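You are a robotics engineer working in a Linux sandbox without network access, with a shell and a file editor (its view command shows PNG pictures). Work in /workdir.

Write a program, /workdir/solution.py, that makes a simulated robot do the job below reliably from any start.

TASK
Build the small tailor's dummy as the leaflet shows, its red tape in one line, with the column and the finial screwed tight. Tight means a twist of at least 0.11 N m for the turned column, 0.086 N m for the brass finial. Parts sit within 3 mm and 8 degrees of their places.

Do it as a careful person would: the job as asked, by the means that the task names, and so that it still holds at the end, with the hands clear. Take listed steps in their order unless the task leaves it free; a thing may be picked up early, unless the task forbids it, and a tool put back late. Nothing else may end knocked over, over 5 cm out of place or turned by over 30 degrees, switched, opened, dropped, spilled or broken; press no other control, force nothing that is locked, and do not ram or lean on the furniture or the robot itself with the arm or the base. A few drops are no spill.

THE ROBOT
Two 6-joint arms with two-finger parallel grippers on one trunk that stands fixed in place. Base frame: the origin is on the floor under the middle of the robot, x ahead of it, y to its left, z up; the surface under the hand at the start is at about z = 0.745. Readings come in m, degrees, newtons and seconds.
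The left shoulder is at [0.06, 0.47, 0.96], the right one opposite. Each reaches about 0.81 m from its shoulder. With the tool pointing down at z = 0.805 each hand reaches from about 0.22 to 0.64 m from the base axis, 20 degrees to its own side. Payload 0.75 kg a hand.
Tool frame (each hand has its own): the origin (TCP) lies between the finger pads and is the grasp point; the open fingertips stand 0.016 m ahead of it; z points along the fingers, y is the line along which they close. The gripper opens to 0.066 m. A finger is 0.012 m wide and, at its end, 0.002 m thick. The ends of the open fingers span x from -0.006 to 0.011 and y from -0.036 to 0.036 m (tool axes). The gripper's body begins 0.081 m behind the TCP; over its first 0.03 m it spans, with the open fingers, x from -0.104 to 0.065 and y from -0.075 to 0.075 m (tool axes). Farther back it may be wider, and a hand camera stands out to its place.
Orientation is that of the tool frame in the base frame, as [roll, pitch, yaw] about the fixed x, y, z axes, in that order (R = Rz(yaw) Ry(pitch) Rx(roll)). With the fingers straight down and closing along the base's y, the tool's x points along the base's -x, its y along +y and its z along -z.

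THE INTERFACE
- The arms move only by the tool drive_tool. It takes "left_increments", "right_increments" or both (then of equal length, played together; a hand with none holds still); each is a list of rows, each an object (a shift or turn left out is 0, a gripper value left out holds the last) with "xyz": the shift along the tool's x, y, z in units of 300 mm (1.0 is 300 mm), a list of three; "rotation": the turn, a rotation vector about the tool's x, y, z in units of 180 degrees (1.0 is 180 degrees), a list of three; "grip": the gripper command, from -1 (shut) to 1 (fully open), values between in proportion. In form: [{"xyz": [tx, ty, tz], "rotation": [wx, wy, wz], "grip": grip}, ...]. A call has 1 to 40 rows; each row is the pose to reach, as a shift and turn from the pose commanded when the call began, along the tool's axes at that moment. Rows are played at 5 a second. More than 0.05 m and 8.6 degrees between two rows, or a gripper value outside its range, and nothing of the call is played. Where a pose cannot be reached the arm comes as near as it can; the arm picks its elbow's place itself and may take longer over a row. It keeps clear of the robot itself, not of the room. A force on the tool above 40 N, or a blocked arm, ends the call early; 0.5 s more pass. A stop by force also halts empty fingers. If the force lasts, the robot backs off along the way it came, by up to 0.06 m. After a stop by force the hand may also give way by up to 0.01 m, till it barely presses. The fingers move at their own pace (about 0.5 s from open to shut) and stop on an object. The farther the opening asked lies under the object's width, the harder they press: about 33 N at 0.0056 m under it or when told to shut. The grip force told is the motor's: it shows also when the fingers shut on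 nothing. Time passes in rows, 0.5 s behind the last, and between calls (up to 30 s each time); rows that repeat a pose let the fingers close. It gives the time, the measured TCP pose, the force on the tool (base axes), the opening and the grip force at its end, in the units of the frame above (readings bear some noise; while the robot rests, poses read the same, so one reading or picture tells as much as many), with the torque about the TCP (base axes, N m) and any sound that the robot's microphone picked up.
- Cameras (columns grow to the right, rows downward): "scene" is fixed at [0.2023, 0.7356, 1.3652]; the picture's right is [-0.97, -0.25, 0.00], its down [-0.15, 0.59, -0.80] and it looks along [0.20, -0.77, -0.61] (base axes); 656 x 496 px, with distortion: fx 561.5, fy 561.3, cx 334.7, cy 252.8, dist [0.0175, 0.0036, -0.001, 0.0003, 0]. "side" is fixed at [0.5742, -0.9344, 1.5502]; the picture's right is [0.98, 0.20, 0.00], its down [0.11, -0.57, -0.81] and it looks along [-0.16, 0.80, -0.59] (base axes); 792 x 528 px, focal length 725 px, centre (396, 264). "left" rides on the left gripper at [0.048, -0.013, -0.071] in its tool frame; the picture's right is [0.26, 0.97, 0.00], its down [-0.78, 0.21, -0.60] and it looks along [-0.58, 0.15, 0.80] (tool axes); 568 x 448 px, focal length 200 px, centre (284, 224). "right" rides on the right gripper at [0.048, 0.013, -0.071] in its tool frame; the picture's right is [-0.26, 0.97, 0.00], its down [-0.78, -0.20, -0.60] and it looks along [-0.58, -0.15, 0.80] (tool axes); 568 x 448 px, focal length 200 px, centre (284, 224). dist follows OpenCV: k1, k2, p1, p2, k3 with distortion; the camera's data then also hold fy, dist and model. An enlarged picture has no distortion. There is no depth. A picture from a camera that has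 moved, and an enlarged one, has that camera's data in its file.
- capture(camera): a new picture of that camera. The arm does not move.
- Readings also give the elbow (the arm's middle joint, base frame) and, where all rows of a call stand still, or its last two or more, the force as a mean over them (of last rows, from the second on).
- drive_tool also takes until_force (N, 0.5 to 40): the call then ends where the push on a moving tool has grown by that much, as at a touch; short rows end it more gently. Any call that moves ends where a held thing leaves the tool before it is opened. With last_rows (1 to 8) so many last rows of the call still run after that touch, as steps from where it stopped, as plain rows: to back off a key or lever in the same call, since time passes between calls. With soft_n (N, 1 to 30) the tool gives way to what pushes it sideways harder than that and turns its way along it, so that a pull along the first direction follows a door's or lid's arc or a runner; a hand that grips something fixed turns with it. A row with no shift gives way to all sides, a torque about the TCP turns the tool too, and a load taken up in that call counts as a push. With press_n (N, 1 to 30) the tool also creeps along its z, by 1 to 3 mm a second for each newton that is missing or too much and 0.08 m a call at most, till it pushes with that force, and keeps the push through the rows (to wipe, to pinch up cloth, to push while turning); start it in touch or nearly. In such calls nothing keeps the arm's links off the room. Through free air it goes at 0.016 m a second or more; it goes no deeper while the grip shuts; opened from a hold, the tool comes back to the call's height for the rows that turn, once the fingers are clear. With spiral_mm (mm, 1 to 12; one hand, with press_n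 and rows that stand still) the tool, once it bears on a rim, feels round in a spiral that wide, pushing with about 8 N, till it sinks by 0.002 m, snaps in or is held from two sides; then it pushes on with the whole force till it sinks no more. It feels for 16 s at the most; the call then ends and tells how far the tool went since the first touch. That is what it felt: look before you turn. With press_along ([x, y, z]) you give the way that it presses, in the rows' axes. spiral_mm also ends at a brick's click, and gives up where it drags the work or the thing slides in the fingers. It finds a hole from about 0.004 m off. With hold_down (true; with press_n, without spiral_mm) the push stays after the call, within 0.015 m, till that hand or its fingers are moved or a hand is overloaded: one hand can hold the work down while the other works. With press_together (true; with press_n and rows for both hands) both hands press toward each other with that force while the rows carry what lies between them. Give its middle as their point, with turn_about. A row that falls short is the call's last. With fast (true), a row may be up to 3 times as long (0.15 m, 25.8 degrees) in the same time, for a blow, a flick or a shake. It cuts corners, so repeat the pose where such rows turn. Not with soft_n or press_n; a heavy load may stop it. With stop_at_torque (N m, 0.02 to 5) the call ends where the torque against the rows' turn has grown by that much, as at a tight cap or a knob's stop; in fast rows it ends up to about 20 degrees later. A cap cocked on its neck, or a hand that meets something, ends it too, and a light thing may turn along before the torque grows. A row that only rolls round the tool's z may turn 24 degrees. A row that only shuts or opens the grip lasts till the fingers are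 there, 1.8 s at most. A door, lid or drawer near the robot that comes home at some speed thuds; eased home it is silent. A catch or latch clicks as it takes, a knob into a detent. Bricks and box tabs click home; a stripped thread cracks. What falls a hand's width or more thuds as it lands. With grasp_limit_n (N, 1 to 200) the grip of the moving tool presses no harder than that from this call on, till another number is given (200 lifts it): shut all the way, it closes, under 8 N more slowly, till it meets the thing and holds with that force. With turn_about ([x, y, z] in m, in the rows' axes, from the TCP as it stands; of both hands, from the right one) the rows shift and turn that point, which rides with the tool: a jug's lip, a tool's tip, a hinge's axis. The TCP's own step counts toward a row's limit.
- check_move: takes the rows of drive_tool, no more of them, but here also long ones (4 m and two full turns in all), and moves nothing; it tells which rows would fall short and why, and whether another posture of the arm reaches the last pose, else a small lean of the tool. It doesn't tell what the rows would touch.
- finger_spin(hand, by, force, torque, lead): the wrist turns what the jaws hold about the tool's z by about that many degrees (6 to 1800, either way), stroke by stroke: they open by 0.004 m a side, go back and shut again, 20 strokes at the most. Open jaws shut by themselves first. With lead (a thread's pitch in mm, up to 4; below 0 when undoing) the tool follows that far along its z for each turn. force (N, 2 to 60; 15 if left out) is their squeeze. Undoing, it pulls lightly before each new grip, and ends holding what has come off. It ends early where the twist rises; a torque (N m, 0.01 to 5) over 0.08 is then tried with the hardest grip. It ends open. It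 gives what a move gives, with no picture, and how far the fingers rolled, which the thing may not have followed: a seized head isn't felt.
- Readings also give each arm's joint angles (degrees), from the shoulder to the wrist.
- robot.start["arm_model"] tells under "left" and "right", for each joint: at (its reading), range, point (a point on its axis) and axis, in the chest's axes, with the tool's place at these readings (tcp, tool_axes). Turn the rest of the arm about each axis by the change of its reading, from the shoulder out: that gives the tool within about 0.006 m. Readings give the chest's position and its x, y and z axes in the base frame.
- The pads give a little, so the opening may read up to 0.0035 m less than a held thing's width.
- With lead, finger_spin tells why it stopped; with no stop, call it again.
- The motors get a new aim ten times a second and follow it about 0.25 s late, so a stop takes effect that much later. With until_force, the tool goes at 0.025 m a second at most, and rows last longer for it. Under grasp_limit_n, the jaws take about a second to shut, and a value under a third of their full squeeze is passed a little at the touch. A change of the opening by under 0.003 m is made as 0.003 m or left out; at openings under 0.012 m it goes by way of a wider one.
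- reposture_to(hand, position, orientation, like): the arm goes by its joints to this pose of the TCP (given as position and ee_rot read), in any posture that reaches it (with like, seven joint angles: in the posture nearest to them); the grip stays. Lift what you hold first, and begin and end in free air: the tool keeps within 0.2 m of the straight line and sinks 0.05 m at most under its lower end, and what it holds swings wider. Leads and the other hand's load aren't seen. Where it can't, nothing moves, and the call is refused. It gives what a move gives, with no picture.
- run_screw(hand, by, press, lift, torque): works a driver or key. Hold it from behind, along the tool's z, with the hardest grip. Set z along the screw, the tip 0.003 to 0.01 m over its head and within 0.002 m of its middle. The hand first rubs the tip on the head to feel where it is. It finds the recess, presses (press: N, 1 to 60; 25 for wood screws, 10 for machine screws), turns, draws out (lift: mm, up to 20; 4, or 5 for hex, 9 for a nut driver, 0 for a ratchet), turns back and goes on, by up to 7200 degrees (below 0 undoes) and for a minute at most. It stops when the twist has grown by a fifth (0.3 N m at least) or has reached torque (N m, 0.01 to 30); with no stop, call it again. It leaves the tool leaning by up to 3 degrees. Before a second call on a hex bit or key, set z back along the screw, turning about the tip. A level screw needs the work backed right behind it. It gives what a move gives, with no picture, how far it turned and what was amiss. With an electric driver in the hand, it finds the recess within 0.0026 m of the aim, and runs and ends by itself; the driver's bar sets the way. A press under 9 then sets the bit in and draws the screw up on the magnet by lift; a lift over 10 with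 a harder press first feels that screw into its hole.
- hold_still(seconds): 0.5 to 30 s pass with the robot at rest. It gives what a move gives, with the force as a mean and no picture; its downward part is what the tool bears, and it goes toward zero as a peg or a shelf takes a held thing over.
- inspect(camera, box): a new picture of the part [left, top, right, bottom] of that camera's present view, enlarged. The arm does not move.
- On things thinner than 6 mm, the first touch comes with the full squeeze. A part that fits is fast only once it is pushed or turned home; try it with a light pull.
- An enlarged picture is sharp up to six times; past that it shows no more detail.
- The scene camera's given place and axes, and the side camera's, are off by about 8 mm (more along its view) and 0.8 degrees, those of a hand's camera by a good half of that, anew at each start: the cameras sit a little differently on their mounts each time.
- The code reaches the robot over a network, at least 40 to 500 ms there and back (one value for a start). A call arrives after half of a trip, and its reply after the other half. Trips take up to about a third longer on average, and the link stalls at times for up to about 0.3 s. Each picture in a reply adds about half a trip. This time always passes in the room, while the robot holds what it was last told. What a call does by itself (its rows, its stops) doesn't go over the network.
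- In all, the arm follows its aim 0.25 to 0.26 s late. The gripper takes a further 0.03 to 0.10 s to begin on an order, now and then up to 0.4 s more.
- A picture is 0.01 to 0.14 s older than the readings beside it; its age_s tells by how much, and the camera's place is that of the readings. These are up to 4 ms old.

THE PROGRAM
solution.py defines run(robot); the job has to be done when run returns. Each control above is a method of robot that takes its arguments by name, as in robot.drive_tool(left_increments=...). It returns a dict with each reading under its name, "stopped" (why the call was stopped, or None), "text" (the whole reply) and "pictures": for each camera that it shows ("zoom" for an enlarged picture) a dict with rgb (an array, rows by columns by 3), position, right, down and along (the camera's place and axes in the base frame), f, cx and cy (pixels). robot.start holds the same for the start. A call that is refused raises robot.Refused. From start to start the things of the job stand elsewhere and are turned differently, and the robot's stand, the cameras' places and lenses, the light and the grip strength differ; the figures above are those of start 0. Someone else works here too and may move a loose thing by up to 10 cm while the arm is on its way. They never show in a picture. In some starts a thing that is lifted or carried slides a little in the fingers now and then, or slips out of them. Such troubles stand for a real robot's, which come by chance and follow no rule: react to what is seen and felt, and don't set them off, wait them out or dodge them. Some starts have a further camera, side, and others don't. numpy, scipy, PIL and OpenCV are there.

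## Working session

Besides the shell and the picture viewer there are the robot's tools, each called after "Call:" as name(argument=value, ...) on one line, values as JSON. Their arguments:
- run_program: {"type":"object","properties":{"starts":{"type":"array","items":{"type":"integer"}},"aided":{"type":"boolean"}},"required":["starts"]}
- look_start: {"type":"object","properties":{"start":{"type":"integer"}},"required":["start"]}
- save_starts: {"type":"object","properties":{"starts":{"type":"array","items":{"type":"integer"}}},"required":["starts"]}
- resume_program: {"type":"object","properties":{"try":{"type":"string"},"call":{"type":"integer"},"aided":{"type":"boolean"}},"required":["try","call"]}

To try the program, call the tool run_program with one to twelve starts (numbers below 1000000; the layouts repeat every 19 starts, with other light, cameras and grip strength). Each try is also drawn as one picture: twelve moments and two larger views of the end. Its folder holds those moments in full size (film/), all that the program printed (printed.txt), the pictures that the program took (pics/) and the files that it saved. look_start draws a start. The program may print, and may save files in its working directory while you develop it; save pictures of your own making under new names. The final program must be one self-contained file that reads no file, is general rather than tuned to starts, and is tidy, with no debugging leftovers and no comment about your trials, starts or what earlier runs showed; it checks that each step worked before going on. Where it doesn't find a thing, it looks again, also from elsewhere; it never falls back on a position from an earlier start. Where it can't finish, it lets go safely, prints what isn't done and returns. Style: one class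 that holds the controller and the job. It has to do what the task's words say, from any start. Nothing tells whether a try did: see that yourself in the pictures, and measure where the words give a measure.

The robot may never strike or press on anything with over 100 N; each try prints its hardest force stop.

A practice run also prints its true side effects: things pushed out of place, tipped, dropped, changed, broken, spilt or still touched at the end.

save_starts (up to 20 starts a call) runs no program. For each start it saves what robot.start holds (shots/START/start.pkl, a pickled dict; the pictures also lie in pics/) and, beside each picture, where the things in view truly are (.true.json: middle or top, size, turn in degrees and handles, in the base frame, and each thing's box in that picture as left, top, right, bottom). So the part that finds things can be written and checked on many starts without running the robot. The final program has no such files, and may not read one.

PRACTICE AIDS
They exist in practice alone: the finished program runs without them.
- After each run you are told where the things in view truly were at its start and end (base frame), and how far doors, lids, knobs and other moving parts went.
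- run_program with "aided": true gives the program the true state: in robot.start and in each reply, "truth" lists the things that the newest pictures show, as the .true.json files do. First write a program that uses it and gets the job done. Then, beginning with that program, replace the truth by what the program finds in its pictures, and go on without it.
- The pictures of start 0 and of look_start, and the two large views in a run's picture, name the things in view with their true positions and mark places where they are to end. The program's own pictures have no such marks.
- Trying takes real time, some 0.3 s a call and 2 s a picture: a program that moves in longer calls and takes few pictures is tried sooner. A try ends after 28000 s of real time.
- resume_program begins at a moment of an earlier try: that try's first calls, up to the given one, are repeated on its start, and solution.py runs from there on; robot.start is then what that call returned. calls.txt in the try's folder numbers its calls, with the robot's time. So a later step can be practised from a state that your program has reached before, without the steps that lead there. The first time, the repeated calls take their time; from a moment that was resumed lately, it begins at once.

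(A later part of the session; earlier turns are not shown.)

View /workdir/runs/004_start9/leaf.png

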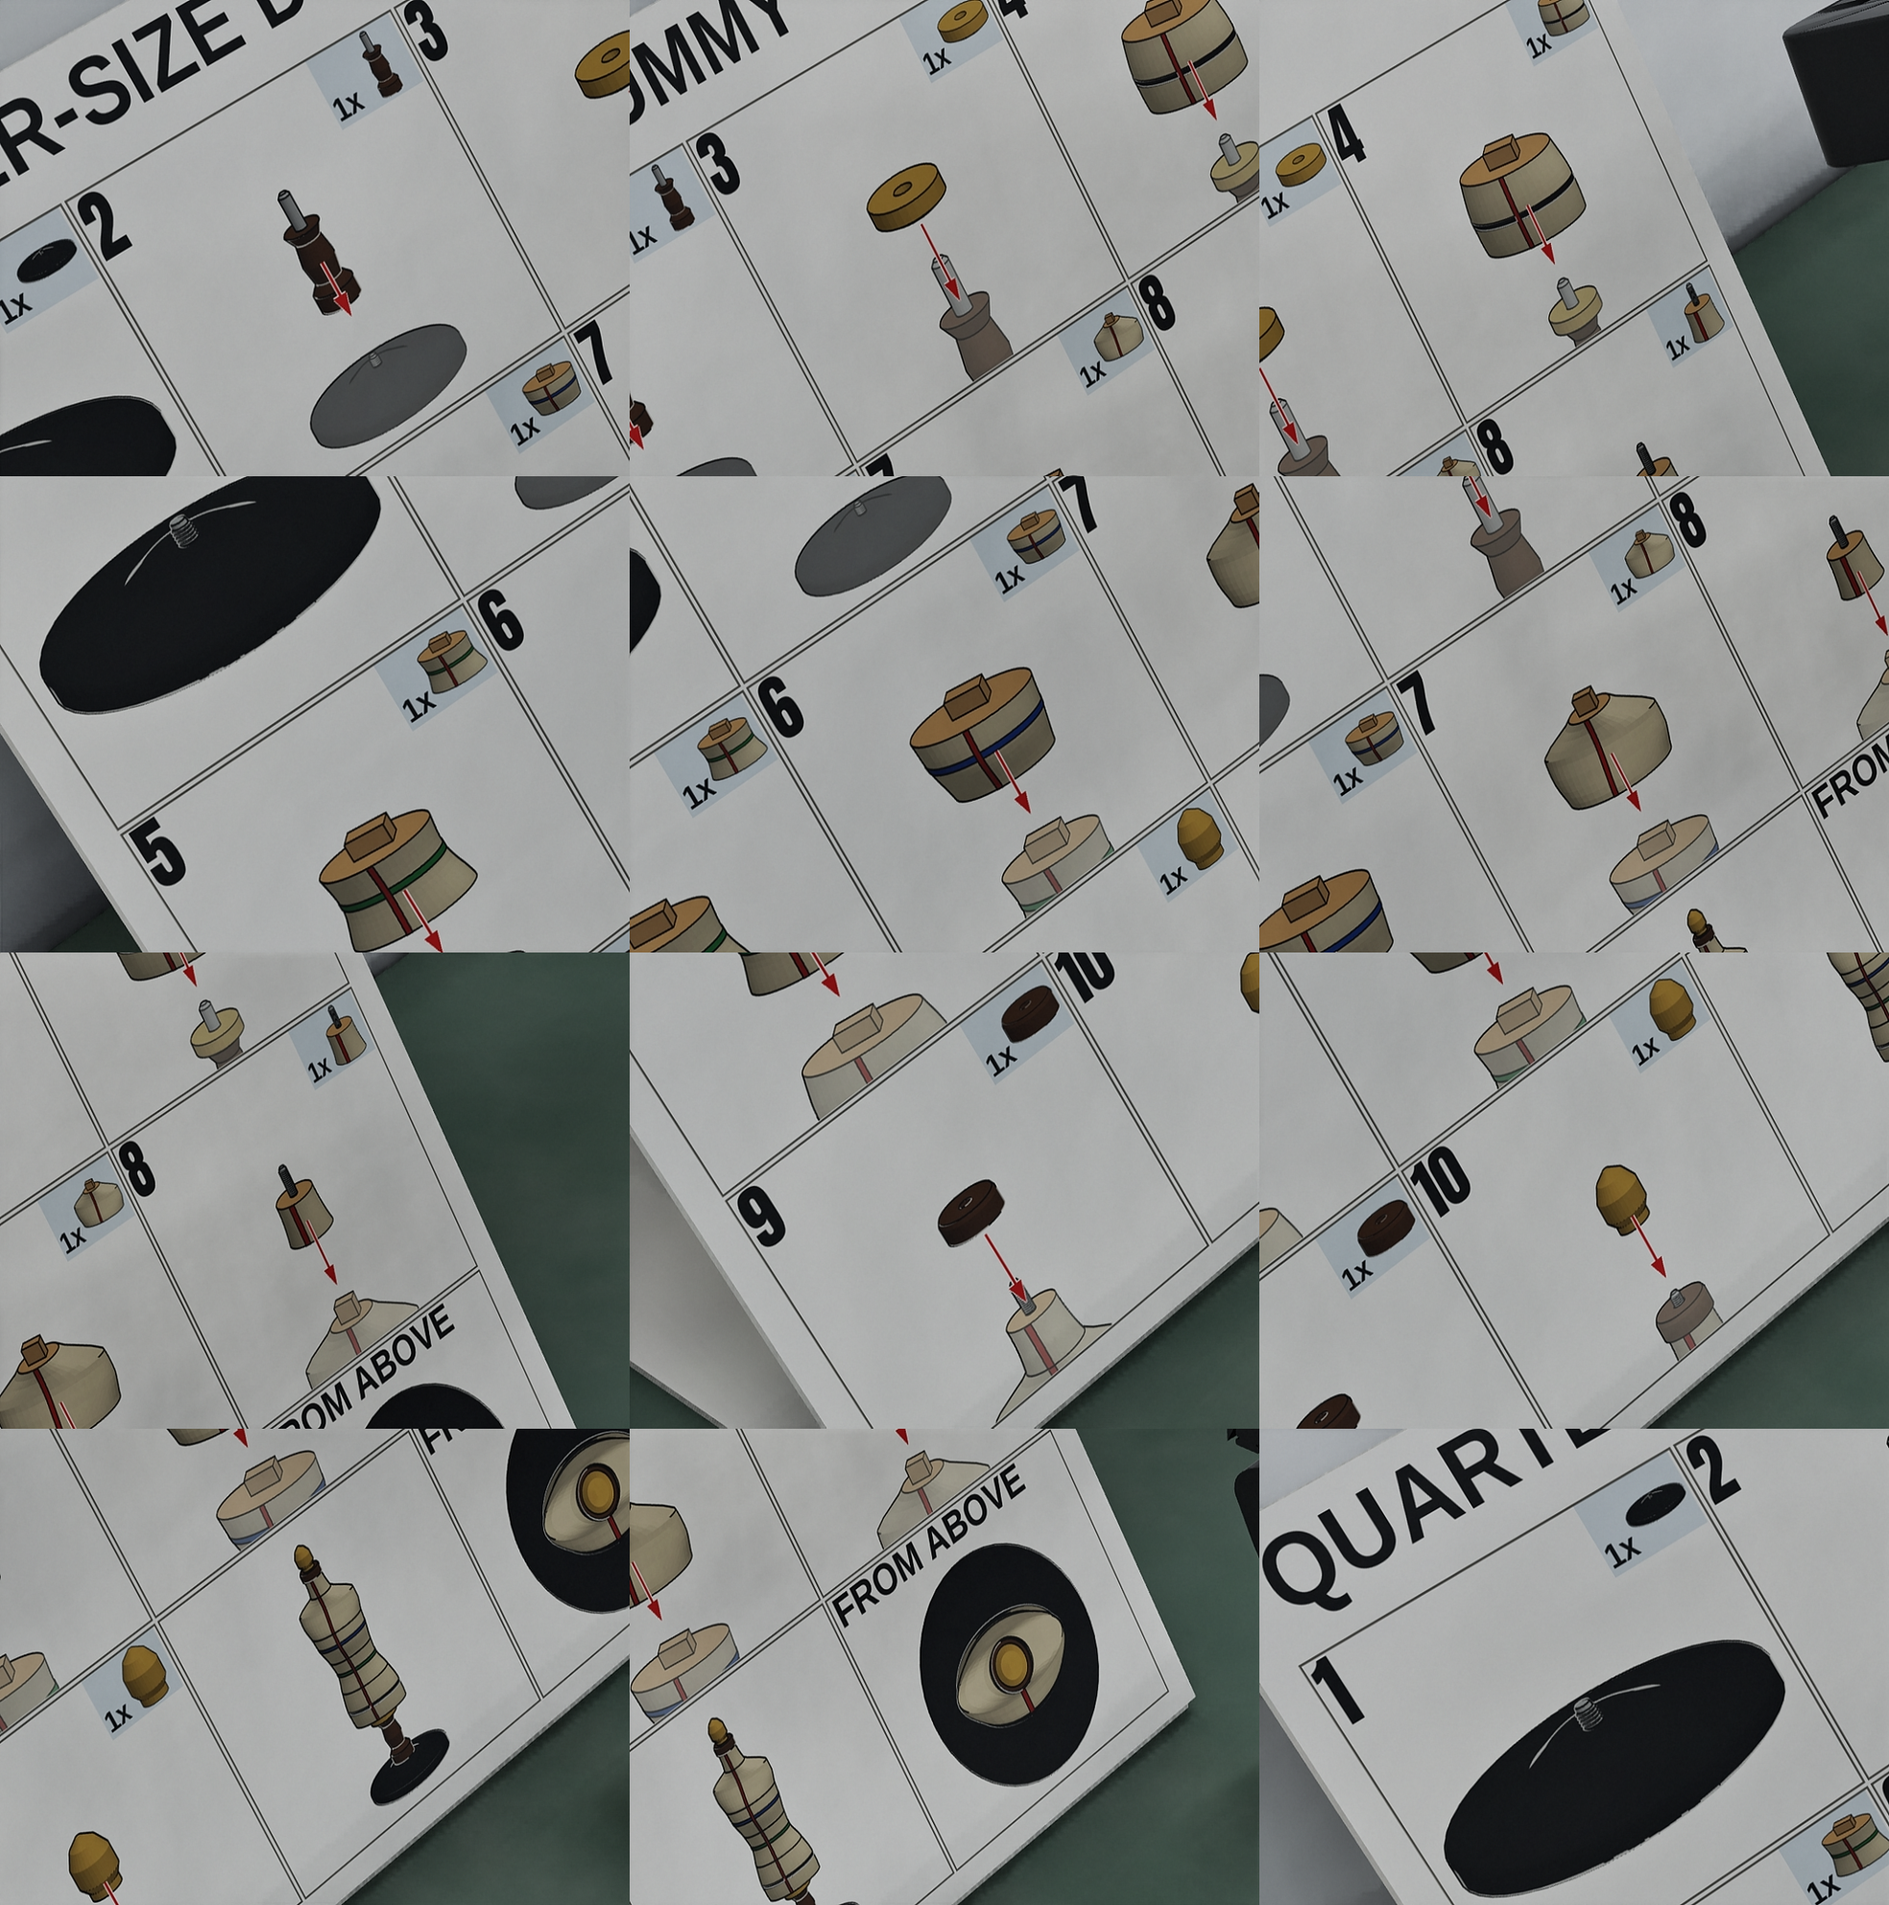

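View /workdir/runs/004_start9/scene_parts.png

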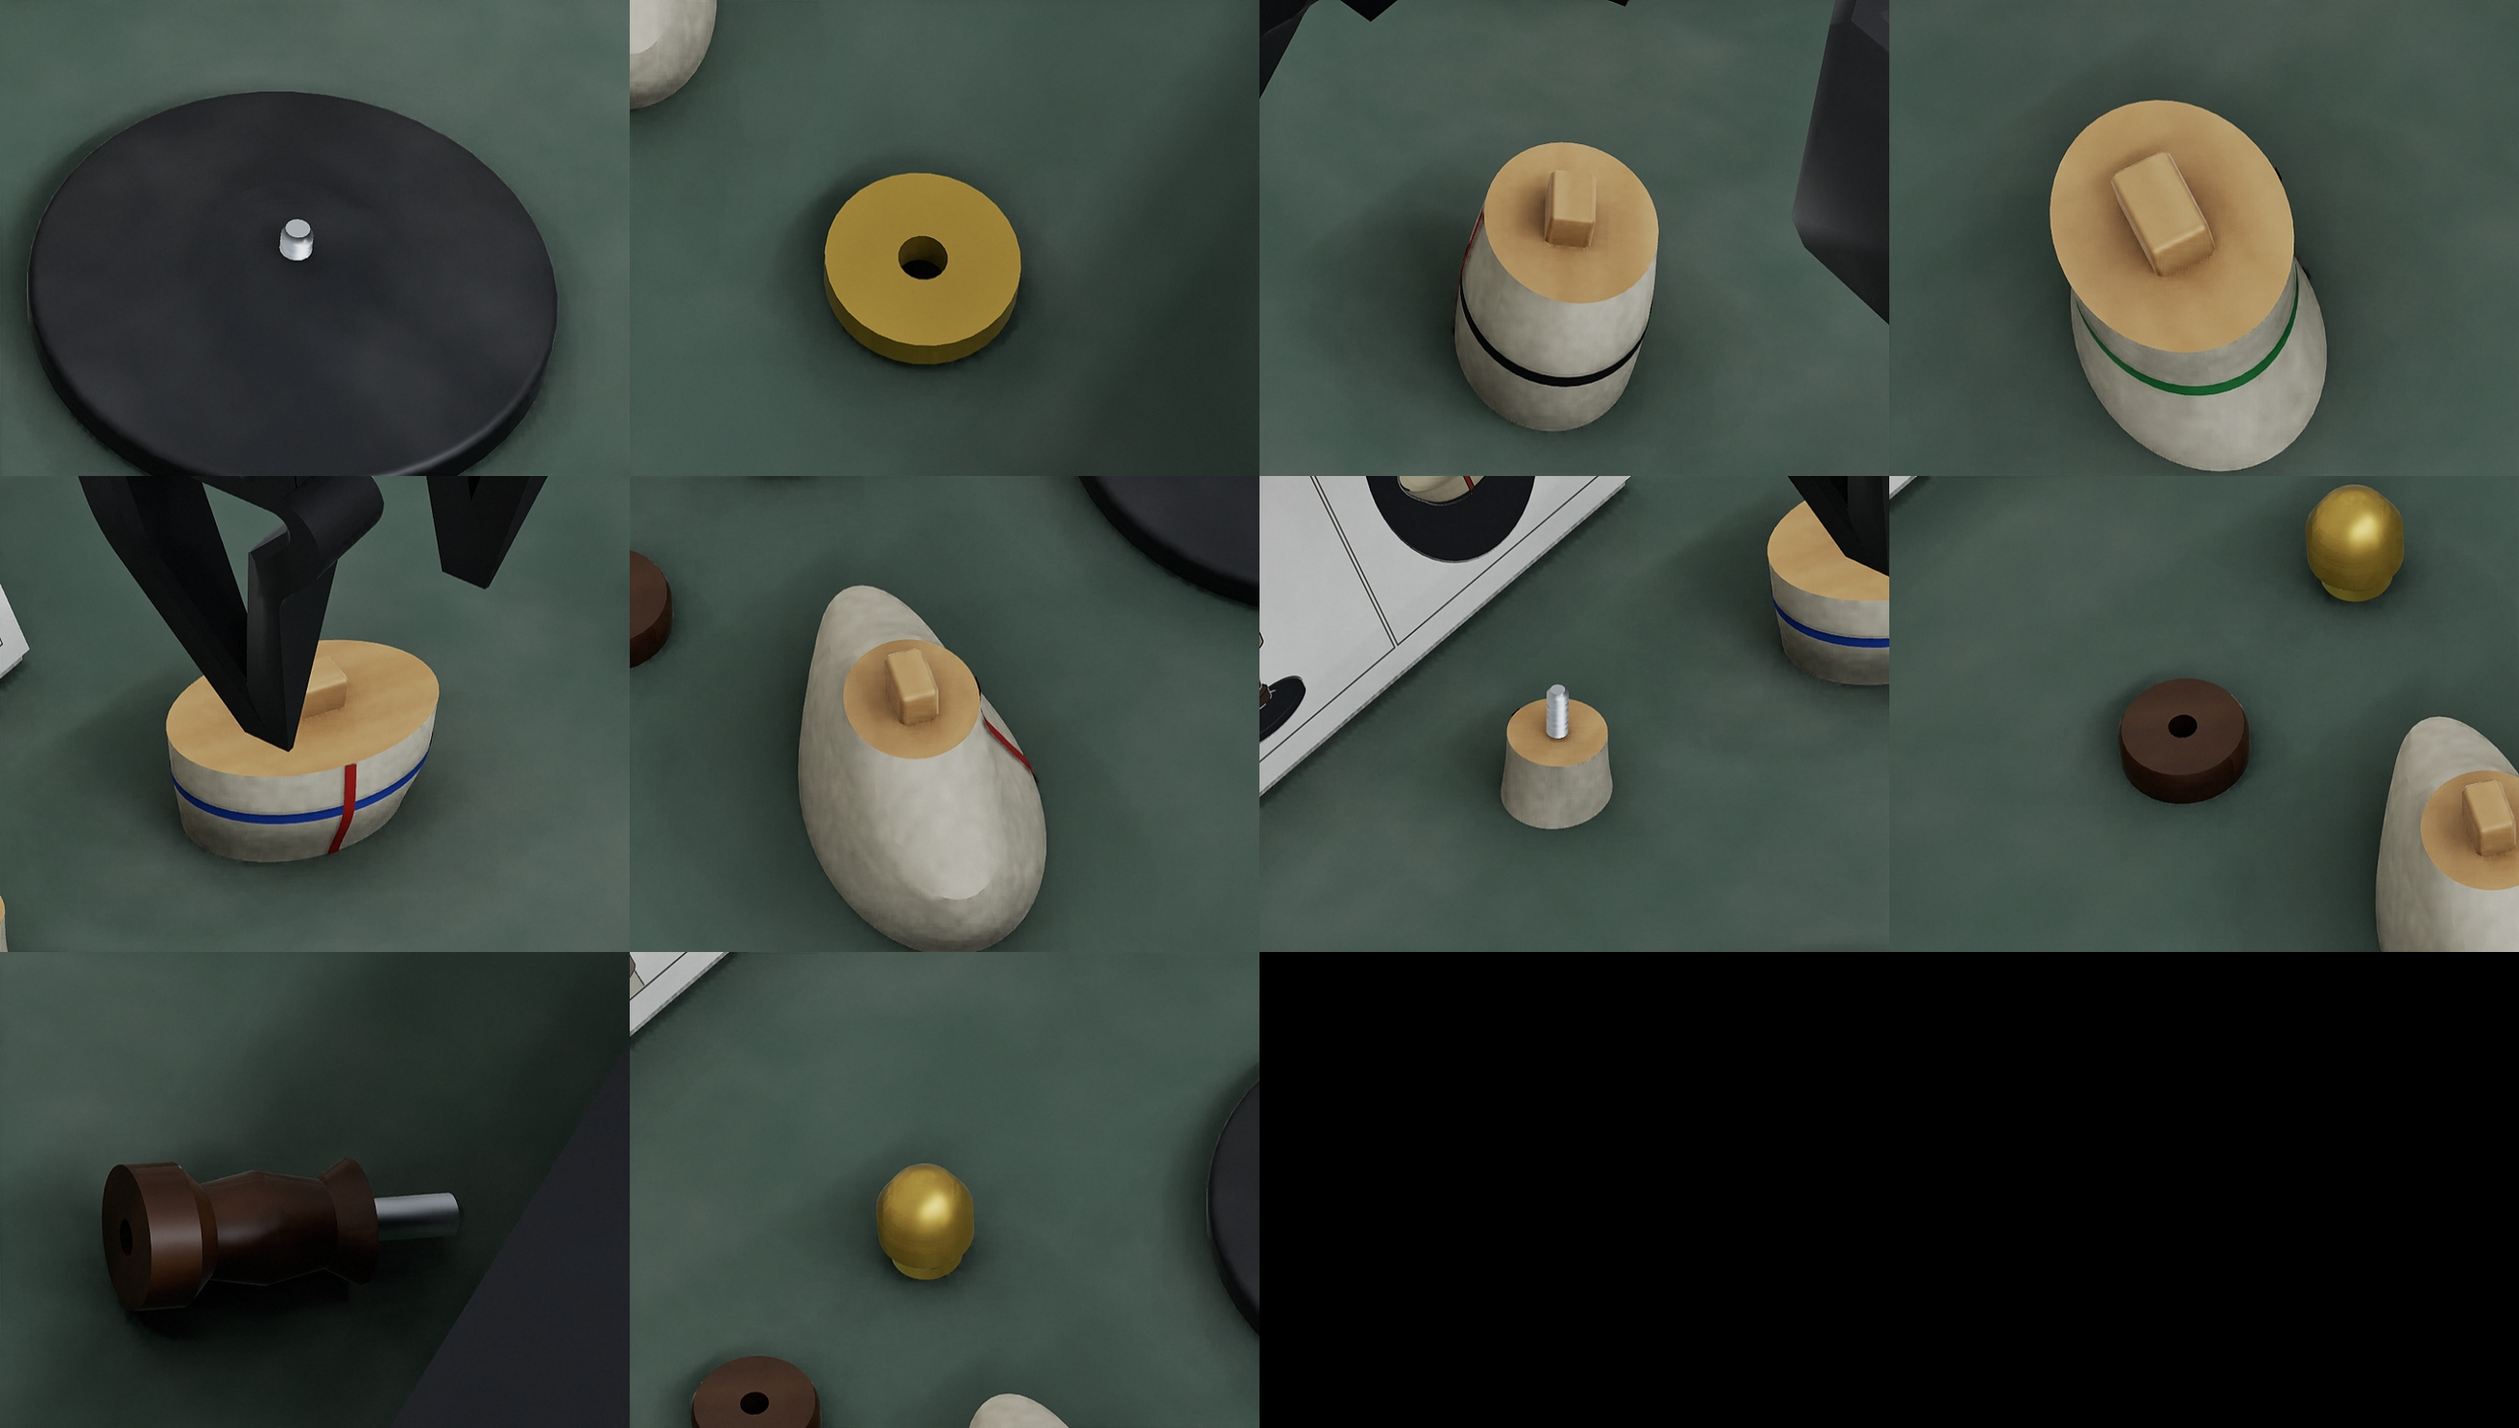

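View /workdir/runs/004_start3/scene_parts.png

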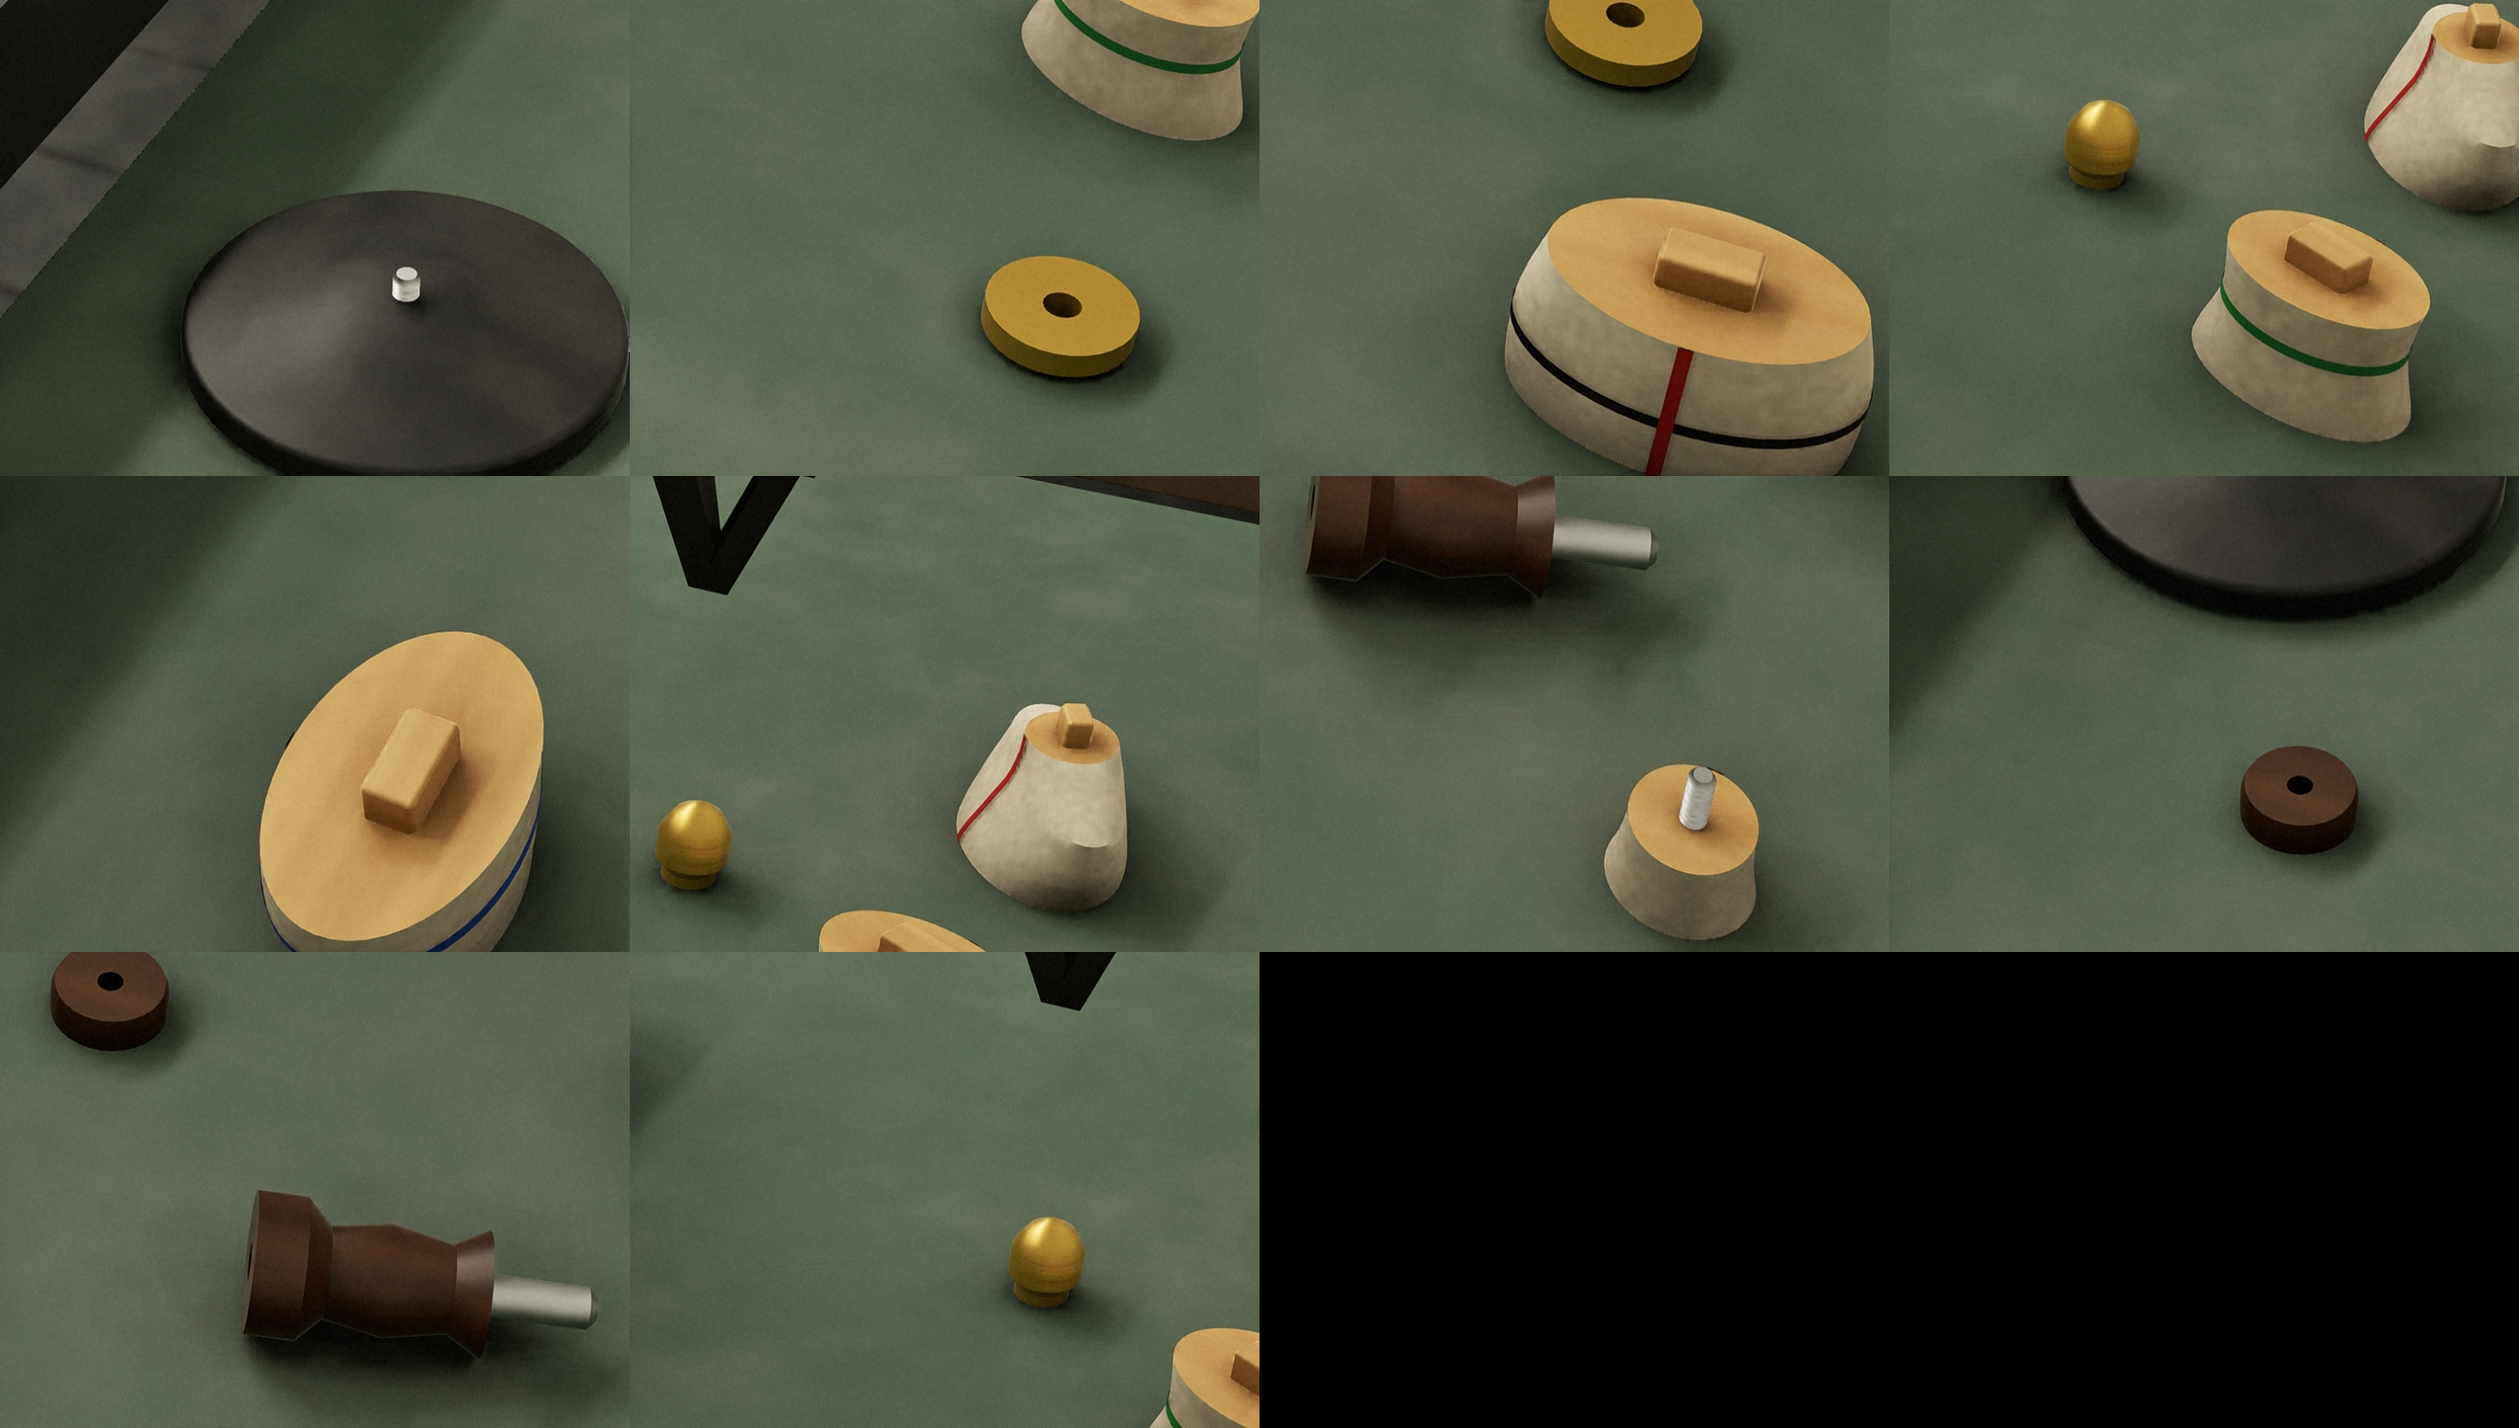

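```bash
cd /workdir; cat > solution.py <<'E'
import numpy as np, cv2, pickle, time, os, sys
def run(robot):
    print(os.getcwd(), os.cpu_count(), sys.version, [a for a in dir(robot) if not a.startswith('_')])
    def show(tag,f,**k):
        t=time.time()
        try: r=f(**k)
        except robot.Refused as e:
            print(tag,'REFUSED',e); return
        print('==',tag,round(time.time()-t,2),'pics',list(r.get('pictures',{})),'stopped',r['stopped'],'truth',len(r.get('truth',[])))
        print(r['text'])
        return r
    r=show('still',robot.drive_tool,left_increments=[{}])
    print(list(r))
    show('down',robot.drive_tool,left_increments=[{'xyz':[0,0,0.1*(i+1)]} for i in range(5)])
    show('hold',robot.hold_still,seconds=1)
    show('cap',robot.capture,camera='left')
    r=show('insp',robot.inspect,camera='left',box=[200,100,400,258])
    print({k:(v if k!='rgb' else v.shape) for k,v in r['pictures']['zoom'].items()})
    r=show('insp',robot.inspect,camera='left',box=[200,100,260,300])
    print({k:(v if k!='rgb' else v.shape) for k,v in r['pictures']['zoom'].items()})
    r=show('insp',robot.inspect,camera='left',box=[0,0,568,448])
    print({k:(v if k!='rgb' else v.shape) for k,v in r['pictures']['zoom'].items()})
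    show('chk',robot.check_move,left_increments=[{'xyz':[-1.5,0,0]}])
    show('rep',robot.reposture_to,hand='left',position=[0.35,0.3,0.95],orientation=[180,0,180])
    show('spin',robot.finger_spin,hand='left',by=200,lead=1.0,torque=0.15)
    show('touch',robot.drive_tool,left_increments=[{'xyz':[0,0,0.1*(i+1)],'grip':-1} for i in range(8)],until_force=5)
    show('still',robot.drive_tool,left_increments=[{},{}])
    show('press',robot.drive_tool,left_increments=[{}]*5,press_n=10)
    show('spiral',robot.drive_tool,left_increments=[{}]*5,press_n=10,spiral_mm=3)
    show('up',robot.drive_tool,left_increments=[{'xyz':[0,0,-0.1*(i+1)]} for i in range(5)])
E
```

```text
(no output)
```

Call:
run_program(starts=[4], aided=true)

```text
start 4: the program ran to its end; ended at 43 s after 15 calls; force stops 0; side effects: none; picture: runs/005_start4/film.png
truly, at the start (base frame, m): dummy foot middle [0.56, 0.078, 0.76], turned -143.0 degrees; brass collar middle [0.314, 0.168, 0.75], turned 79.0 degrees; hip block middle [0.575, -0.285, 0.772], turned -174.0 degrees; waist block middle [0.446, 0.512, 0.77], turned -21.0 degrees; chest block middle [0.411, -0.221, 0.768], turned -109.0 degrees; shoulder block middle [0.62, 0.362, 0.771], turned 104.0 degrees; neck block middle [0.294, -0.032, 0.764], turned 93.0 degrees; neck disc middle [0.485, 0.317, 0.75], turned -144.0 degrees; turned column middle [0.527, -0.097, 0.761], turned -112.0 degrees; brass finial middle [0.436, 0.066, 0.759], turned 92.0 degrees
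truly, at the end (base frame, m): dummy foot middle [0.56, 0.078, 0.76], turned -143.0 degrees; brass collar middle [0.314, 0.168, 0.75], turned 79.0 degrees; hip block middle [0.575, -0.285, 0.772], turned -174.0 degrees; waist block middle [0.446, 0.512, 0.77], turned -21.0 degrees; chest block middle [0.411, -0.221, 0.768], turned -109.0 degrees; shoulder block middle [0.62, 0.362, 0.771], turned 104.0 degrees; neck block middle [0.294, -0.032, 0.764], turned 93.0 degrees; neck disc middle [0.485, 0.317, 0.75], turned -144.0 degrees; turned column middle [0.527, -0.097, 0.761], turned -112.0 degrees; brass finial middle [0.436, 0.066, 0.759], turned 92.0 degrees
4, 179.7]
left_ft_force: [-5.1, 2.7, 16.0]
left_mean force: [-4.62, 3.04, 12.82]
left_ft_torque: [0.07, 0.03, 0.01]
left_finger_gap: 0.0
left_grip_force: 13.5
left_joint angles: [30.4, 23.1, 0.0, 123.8, 0.3, 33.5, 29.9]
left_elbow: [0.2089, 0.3831, 1.212]
right_position: [0.4053, -0.3048, 0.9843]
right_ee_rot: [-179.4, -1.2, -179.8]
right_ft_force: [0.0, 0.3, 0.8]
right_mean force: [-0.12, -0.19, 0.05]
right_ft_torque: [-0.01, -0.03, 0.0]
right_finger_gap: 0.0659
right_grip_force: 0.0
right_joint angles: [25.6, 6.9, 0.0, 95.9, 0.0, 78.6, 25.3]
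right_elbow: [0.1461, -0.4289, 1.251]
left joints allow a turn about the tool's z of: [200.0, -140.0]
chest position: [-0.0006, -0.0001, 0.96]
chest axes: [[1.0, 0.0, 0.0003], [0.0, 1.0, 0.0001], [-0.0003, -0.0001, 1.0]]
== spiral 9.65 pics [] stopped None truth 10
t: 41.0
left_position: [0.3486, 0.2999, 0.7617]
left_ee_rot: [-179.3, 1.3, 178.8]
left_ft_force: [4.6, -2.9, 7.7]
left_mean force: [-1.72, -0.21, 8.72]
left_ft_torque: [-0.03, 0.04, -0.01]
left_finger_gap: 0.0
left_grip_force: 14.0
left_joint angles: [30.5, 22.4, 0.0, 125.3, 0.1, 31.0, 29.2]
left_elbow: [0.206, 0.3841, 1.2151]
right_position: [0.4053, -0.3048, 0.9843]
right_ee_rot: [-179.4, -1.2, -179.8]
right_ft_force: [-0.9, -0.8, 0.3]
right_mean force: [-0.13, 0.07, -0.03]
right_ft_torque: [0.0, 0.02, 0.02]
right_finger_gap: 0.0659
right_grip_force: 0.1
right_joint angles: [25.6, 6.9, 0.0, 95.9, 0.0, 78.6, 25.3]
right_elbow: [0.1461, -0.4289, 1.251]
left joints allow a turn about the tool's z of: [200.0, -140.0]
the left tool went since the first touch: [0.0, 0.0, 0.0001]
chest position: [-0.0003, -0.0001, 0.96]
chest axes: [[1.0, 0.0, 0.0], [0.0, 1.0, 0.0001], [0.0, -0.0001, 1.0]]
== up 1.07 pics [] stopped None truth 10
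t: 42.7
left_position: [0.3362, 0.3089, 0.8998]
left_ee_rot: [179.4, -1.3, 179.5]
left_ft_force: [0.9, 0.1, -0.8]
left_ft_torque: [0.0, 0.0, -0.02]
left_finger_gap: 0.0
left_grip_force: 14.3
left_joint angles: [30.2, 2.0, 0.0, 119.9, 0.1, 59.6, 29.5]
left_elbow: [0.12, 0.4351, 1.2582]
right_position: [0.4053, -0.3048, 0.9842]
right_ee_rot: [-179.4, -1.2, -179.8]
right_ft_force: [-1.2, 0.3, -0.3]
right_ft_torque: [0.0, -0.01, 0.01]
right_finger_gap: 0.0659
right_grip_force: 0.0
right_joint angles: [25.6, 6.9, 0.0, 95.9, 0.0, 78.6, 25.3]
right_elbow: [0.1461, -0.4289, 1.251]
left joints allow a turn about the tool's z of: [200.0, -140.0]
chest position: [-0.0003, 0.0, 0.96]
chest axes: [[1.0, 0.0, 0.0], [0.0, 1.0, 0.0], [0.0, 0.0, 1.0]]
```

```bash
cd /workdir; d=$(ls -d runs/*start4 | tail -1); grep -v "^right_\|^chest\|elbow" $d/printed.txt
```

```text
/workdir/runs/005_start4 2 3.13.15 (main, Aug  5 2026, 12:25:43) [GCC 15.3.0] ['Refused', 'start']
== still 0.52 pics [] stopped None truth 10
t: 0.9
left_position: [0.279, 0.0782, 1.0591]
left_ee_rot: [178.9, -0.6, 179.8]
left_ft_force: [1.2, -1.9, 1.7]
left_mean force: [0.43, -1.42, 0.65]
left_ft_torque: [0.06, -0.01, -0.04]
left_finger_gap: 0.0659
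left_grip_force: 0.0
left_joint angles: [60.8, 19.3, 0.0, 64.0, 0.0, 98.0, 60.6]
left joints allow a turn about the tool's z of: [230.0, -110.0]
== down 0.96 pics [] stopped None truth 10
t: 2.6
left_position: [0.2777, 0.0797, 0.9166]
left_ee_rot: [179.6, -0.2, 179.8]
left_ft_force: [-0.7, -1.7, 0.9]
left_ft_torque: [0.02, -0.01, 0.0]
left_finger_gap: 0.0659
left_grip_force: 0.1
left_joint angles: [60.8, 21.6, 0.0, 87.9, 0.0, 70.9, 60.6]
left joints allow a turn about the tool's z of: [230.0, -110.0]
== hold 0.85 pics [] stopped None truth 10
t: 4.3
left_position: [0.2779, 0.0801, 0.9158]
left_ee_rot: [179.6, -0.2, 179.8]
left_ft_force: [-0.1, -0.6, 0.4]
left_mean force: [0.03, -0.29, 0.93]
left_ft_torque: [0.04, -0.01, 0.02]
left_finger_gap: 0.0659
left_grip_force: 0.0
left_joint angles: [60.8, 21.7, 0.0, 88.1, 0.0, 70.8, 60.6]
== cap 0.48 pics ['left'] stopped None truth 10
taken
== insp 0.5 pics ['zoom'] stopped None truth 10
2.84 times; it has an f, cx and cy of its own
{'position': array([0.2301, 0.067 , 0.9855]), 'right': array([-0.2512,  0.9679,  0.0088]), 'down': array([0.7798, 0.197 , 0.5942]), 'along': array([ 0.5734,  0.1562, -0.8043]), 'f': 568.6, 'cx': 238.6, 'cy': 351.6, 'age_s': 0.027, 'rgb': (448, 568, 3)}
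== insp 0.41 pics ['zoom'] stopped None truth 10
2.24 times; it has an f, cx and cy of its own
{'position': array([0.2301, 0.067 , 0.9854]), 'right': array([-0.2512,  0.9679,  0.009 ]), 'down': array([0.7799, 0.1969, 0.5942]), 'along': array([ 0.5734,  0.1563, -0.8043]), 'f': 449.2, 'cx': 405.0, 'cy': 277.8, 'age_s': 0.031, 'rgb': (448, 568, 3)}
== insp 0.57 pics ['zoom'] stopped None truth 10
1.00 times; it has an f, cx and cy of its own
{'position': array([0.2301, 0.0671, 0.9853]), 'right': array([-0.2512,  0.9679,  0.0092]), 'down': array([0.7799, 0.1969, 0.5941]), 'along': array([ 0.5733,  0.1564, -0.8043]), 'f': 200.5, 'cx': 284.0, 'cy': 224.0, 'age_s': 0.042, 'rgb': (448, 568, 3)}
== chk 0.3 pics [] stopped None truth 10
left hand would fall short: row 1 (row 1: the arm is stretched; short by 0.233 m and 0.0 degrees; no clear posture reaches the last pose from here)
== rep 0.94 pics [] stopped None truth 10
t: 7.4
left_position: [0.3494, 0.2991, 0.9421]
left_ee_rot: [179.4, -1.2, 179.9]
left_ft_force: [2.3, -1.3, -0.8]
left_ft_torque: [0.04, 0.04, 0.0]
left_finger_gap: 0.0659
left_grip_force: 0.0
left_joint angles: [30.5, 0.9, 0.0, 112.1, 0.1, 68.3, 30.3]
== spin 3.35 pics [] stopped the jaws are shut, and hold nothing truth 10
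t: 12.6
left_position: [0.3486, 0.2998, 0.9425]
left_ee_rot: [179.4, -1.1, 179.8]
left_ft_force: [0.8, -1.6, -0.3]
left_mean force: [1.61, -1.08, 0.3]
left_ft_torque: [-0.02, -0.03, 0.0]
left_finger_gap: 0.0
left_grip_force: 13.9
left_joint angles: [30.5, 0.7, 0.0, 112.3, 0.1, 68.3, 30.2]
fingers rolled: 0.0
strokes: 0
stopped: the jaws are shut, and hold nothing
== touch 5.28 pics [] stopped stopped in row 7 (left hand): the force on the tool changed by as much as was asked; the commanded pose now lies on the row's line, as far along as the tool got truth 10
t: 21.3
left_position: [0.3485, 0.2996, 0.7616]
left_ee_rot: [179.9, -0.5, 179.7]
left_ft_force: [-1.0, 1.2, 6.5]
left_ft_torque: [0.01, -0.02, 0.04]
left_finger_gap: 0.0
left_grip_force: 13.4
left_joint angles: [30.5, 23.1, 0.0, 123.7, 0.2, 33.6, 29.9]
left joints allow a turn about the tool's z of: [200.0, -140.0]
stopped in row 7 (left hand): the force on the tool changed by as much as was asked; the commanded pose now lies on the row's line, as far along as the tool got
== still 0.94 pics [] stopped None truth 10
t: 22.4
left_position: [0.3485, 0.2996, 0.7616]
left_ee_rot: [179.9, -0.5, 179.7]
left_ft_force: [-0.8, 1.1, 3.2]
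left_mean force: [-0.83, 0.89, 3.94]
left_ft_torque: [0.04, 0.01, -0.03]
left_finger_gap: 0.0
left_grip_force: 13.9
left_joint angles: [30.5, 23.1, 0.0, 123.7, 0.3, 33.6, 29.9]
left joints allow a turn about the tool's z of: [200.0, -140.0]
== press 1.15 pics [] stopped None truth 10
t: 24.1
left_position: [0.3487, 0.2997, 0.7614]
left_ee_rot: [179.9, -0.4, 179.7]
left_ft_force: [-5.1, 2.7, 16.0]
left_mean force: [-4.62, 3.04, 12.82]
left_ft_torque: [0.07, 0.03, 0.01]
left_finger_gap: 0.0
left_grip_force: 13.5
left_joint angles: [30.4, 23.1, 0.0, 123.8, 0.3, 33.5, 29.9]
left joints allow a turn about the tool's z of: [200.0, -140.0]
== spiral 9.65 pics [] stopped None truth 10
t: 41.0
left_position: [0.3486, 0.2999, 0.7617]
left_ee_rot: [-179.3, 1.3, 178.8]
left_ft_force: [4.6, -2.9, 7.7]
left_mean force: [-1.72, -0.21, 8.72]
left_ft_torque: [-0.03, 0.04, -0.01]
left_finger_gap: 0.0
left_grip_force: 14.0
left_joint angles: [30.5, 22.4, 0.0, 125.3, 0.1, 31.0, 29.2]
left joints allow a turn about the tool's z of: [200.0, -140.0]
the left tool went since the first touch: [0.0, 0.0, 0.0001]
== up 1.07 pics [] stopped None truth 10
t: 42.7
left_position: [0.3362, 0.3089, 0.8998]
left_ee_rot: [179.4, -1.3, 179.5]
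left_ft_force: [0.9, 0.1, -0.8]
left_ft_torque: [0.0, 0.0, -0.02]
left_finger_gap: 0.0
left_grip_force: 14.3
left_joint angles: [30.2, 2.0, 0.0, 119.9, 0.1, 59.6, 29.5]
left joints allow a turn about the tool's z of: [200.0, -140.0]
```

```bash
cd /workdir; df -h . /tmp; du -sh runs/*; cat runs/005_start4/calls.txt; ls runs/005_start4/pics; cat runs/005_start4/pics/002_zoom.json; lscpu | head -20; python3 -c "
import numpy as np,time
a=np.random.rand(1500,1500);t=time.time();a@a;print(time.time()-t)"
```

```text
Filesystem      Size  Used Avail Use% Mounted on
/dev/vda        252G  1.6G   80G   2% /
/dev/vda        252G  1.6G   80G   2% /
1.8M	runs/002_start1
9.4M	runs/003_start9
44M	runs/004_start3
53M	runs/004_start9
6.6M	runs/005_start4
1 0.9 s drive_tool
2 2.6 s drive_tool
3 4.3 s hold_still
4 4.5 s capture
5 4.9 s inspect
6 5.2 s inspect
7 5.5 s inspect
8 5.9 s check_move
9 7.4 s reposture_to
10 12.6 s finger_spin
11 21.3 s drive_tool
12 22.4 s drive_tool
13 24.1 s drive_tool
14 41.0 s drive_tool
15 42.7 s drive_tool
000_left.json
000_left.png
000_right.json
000_right.png
000_scene.json
000_scene.png
000_side.json
000_side.png
004_left.json
004_left.png
005_zoom.json
005_zoom.png
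006_zoom.json
006_zoom.png
008_zoom.json
008_zoom.png
0.06975626945495605cat: runs/005_start4/pics/002_zoom.json: No such file or directory
bash: lscpu: command not found
```

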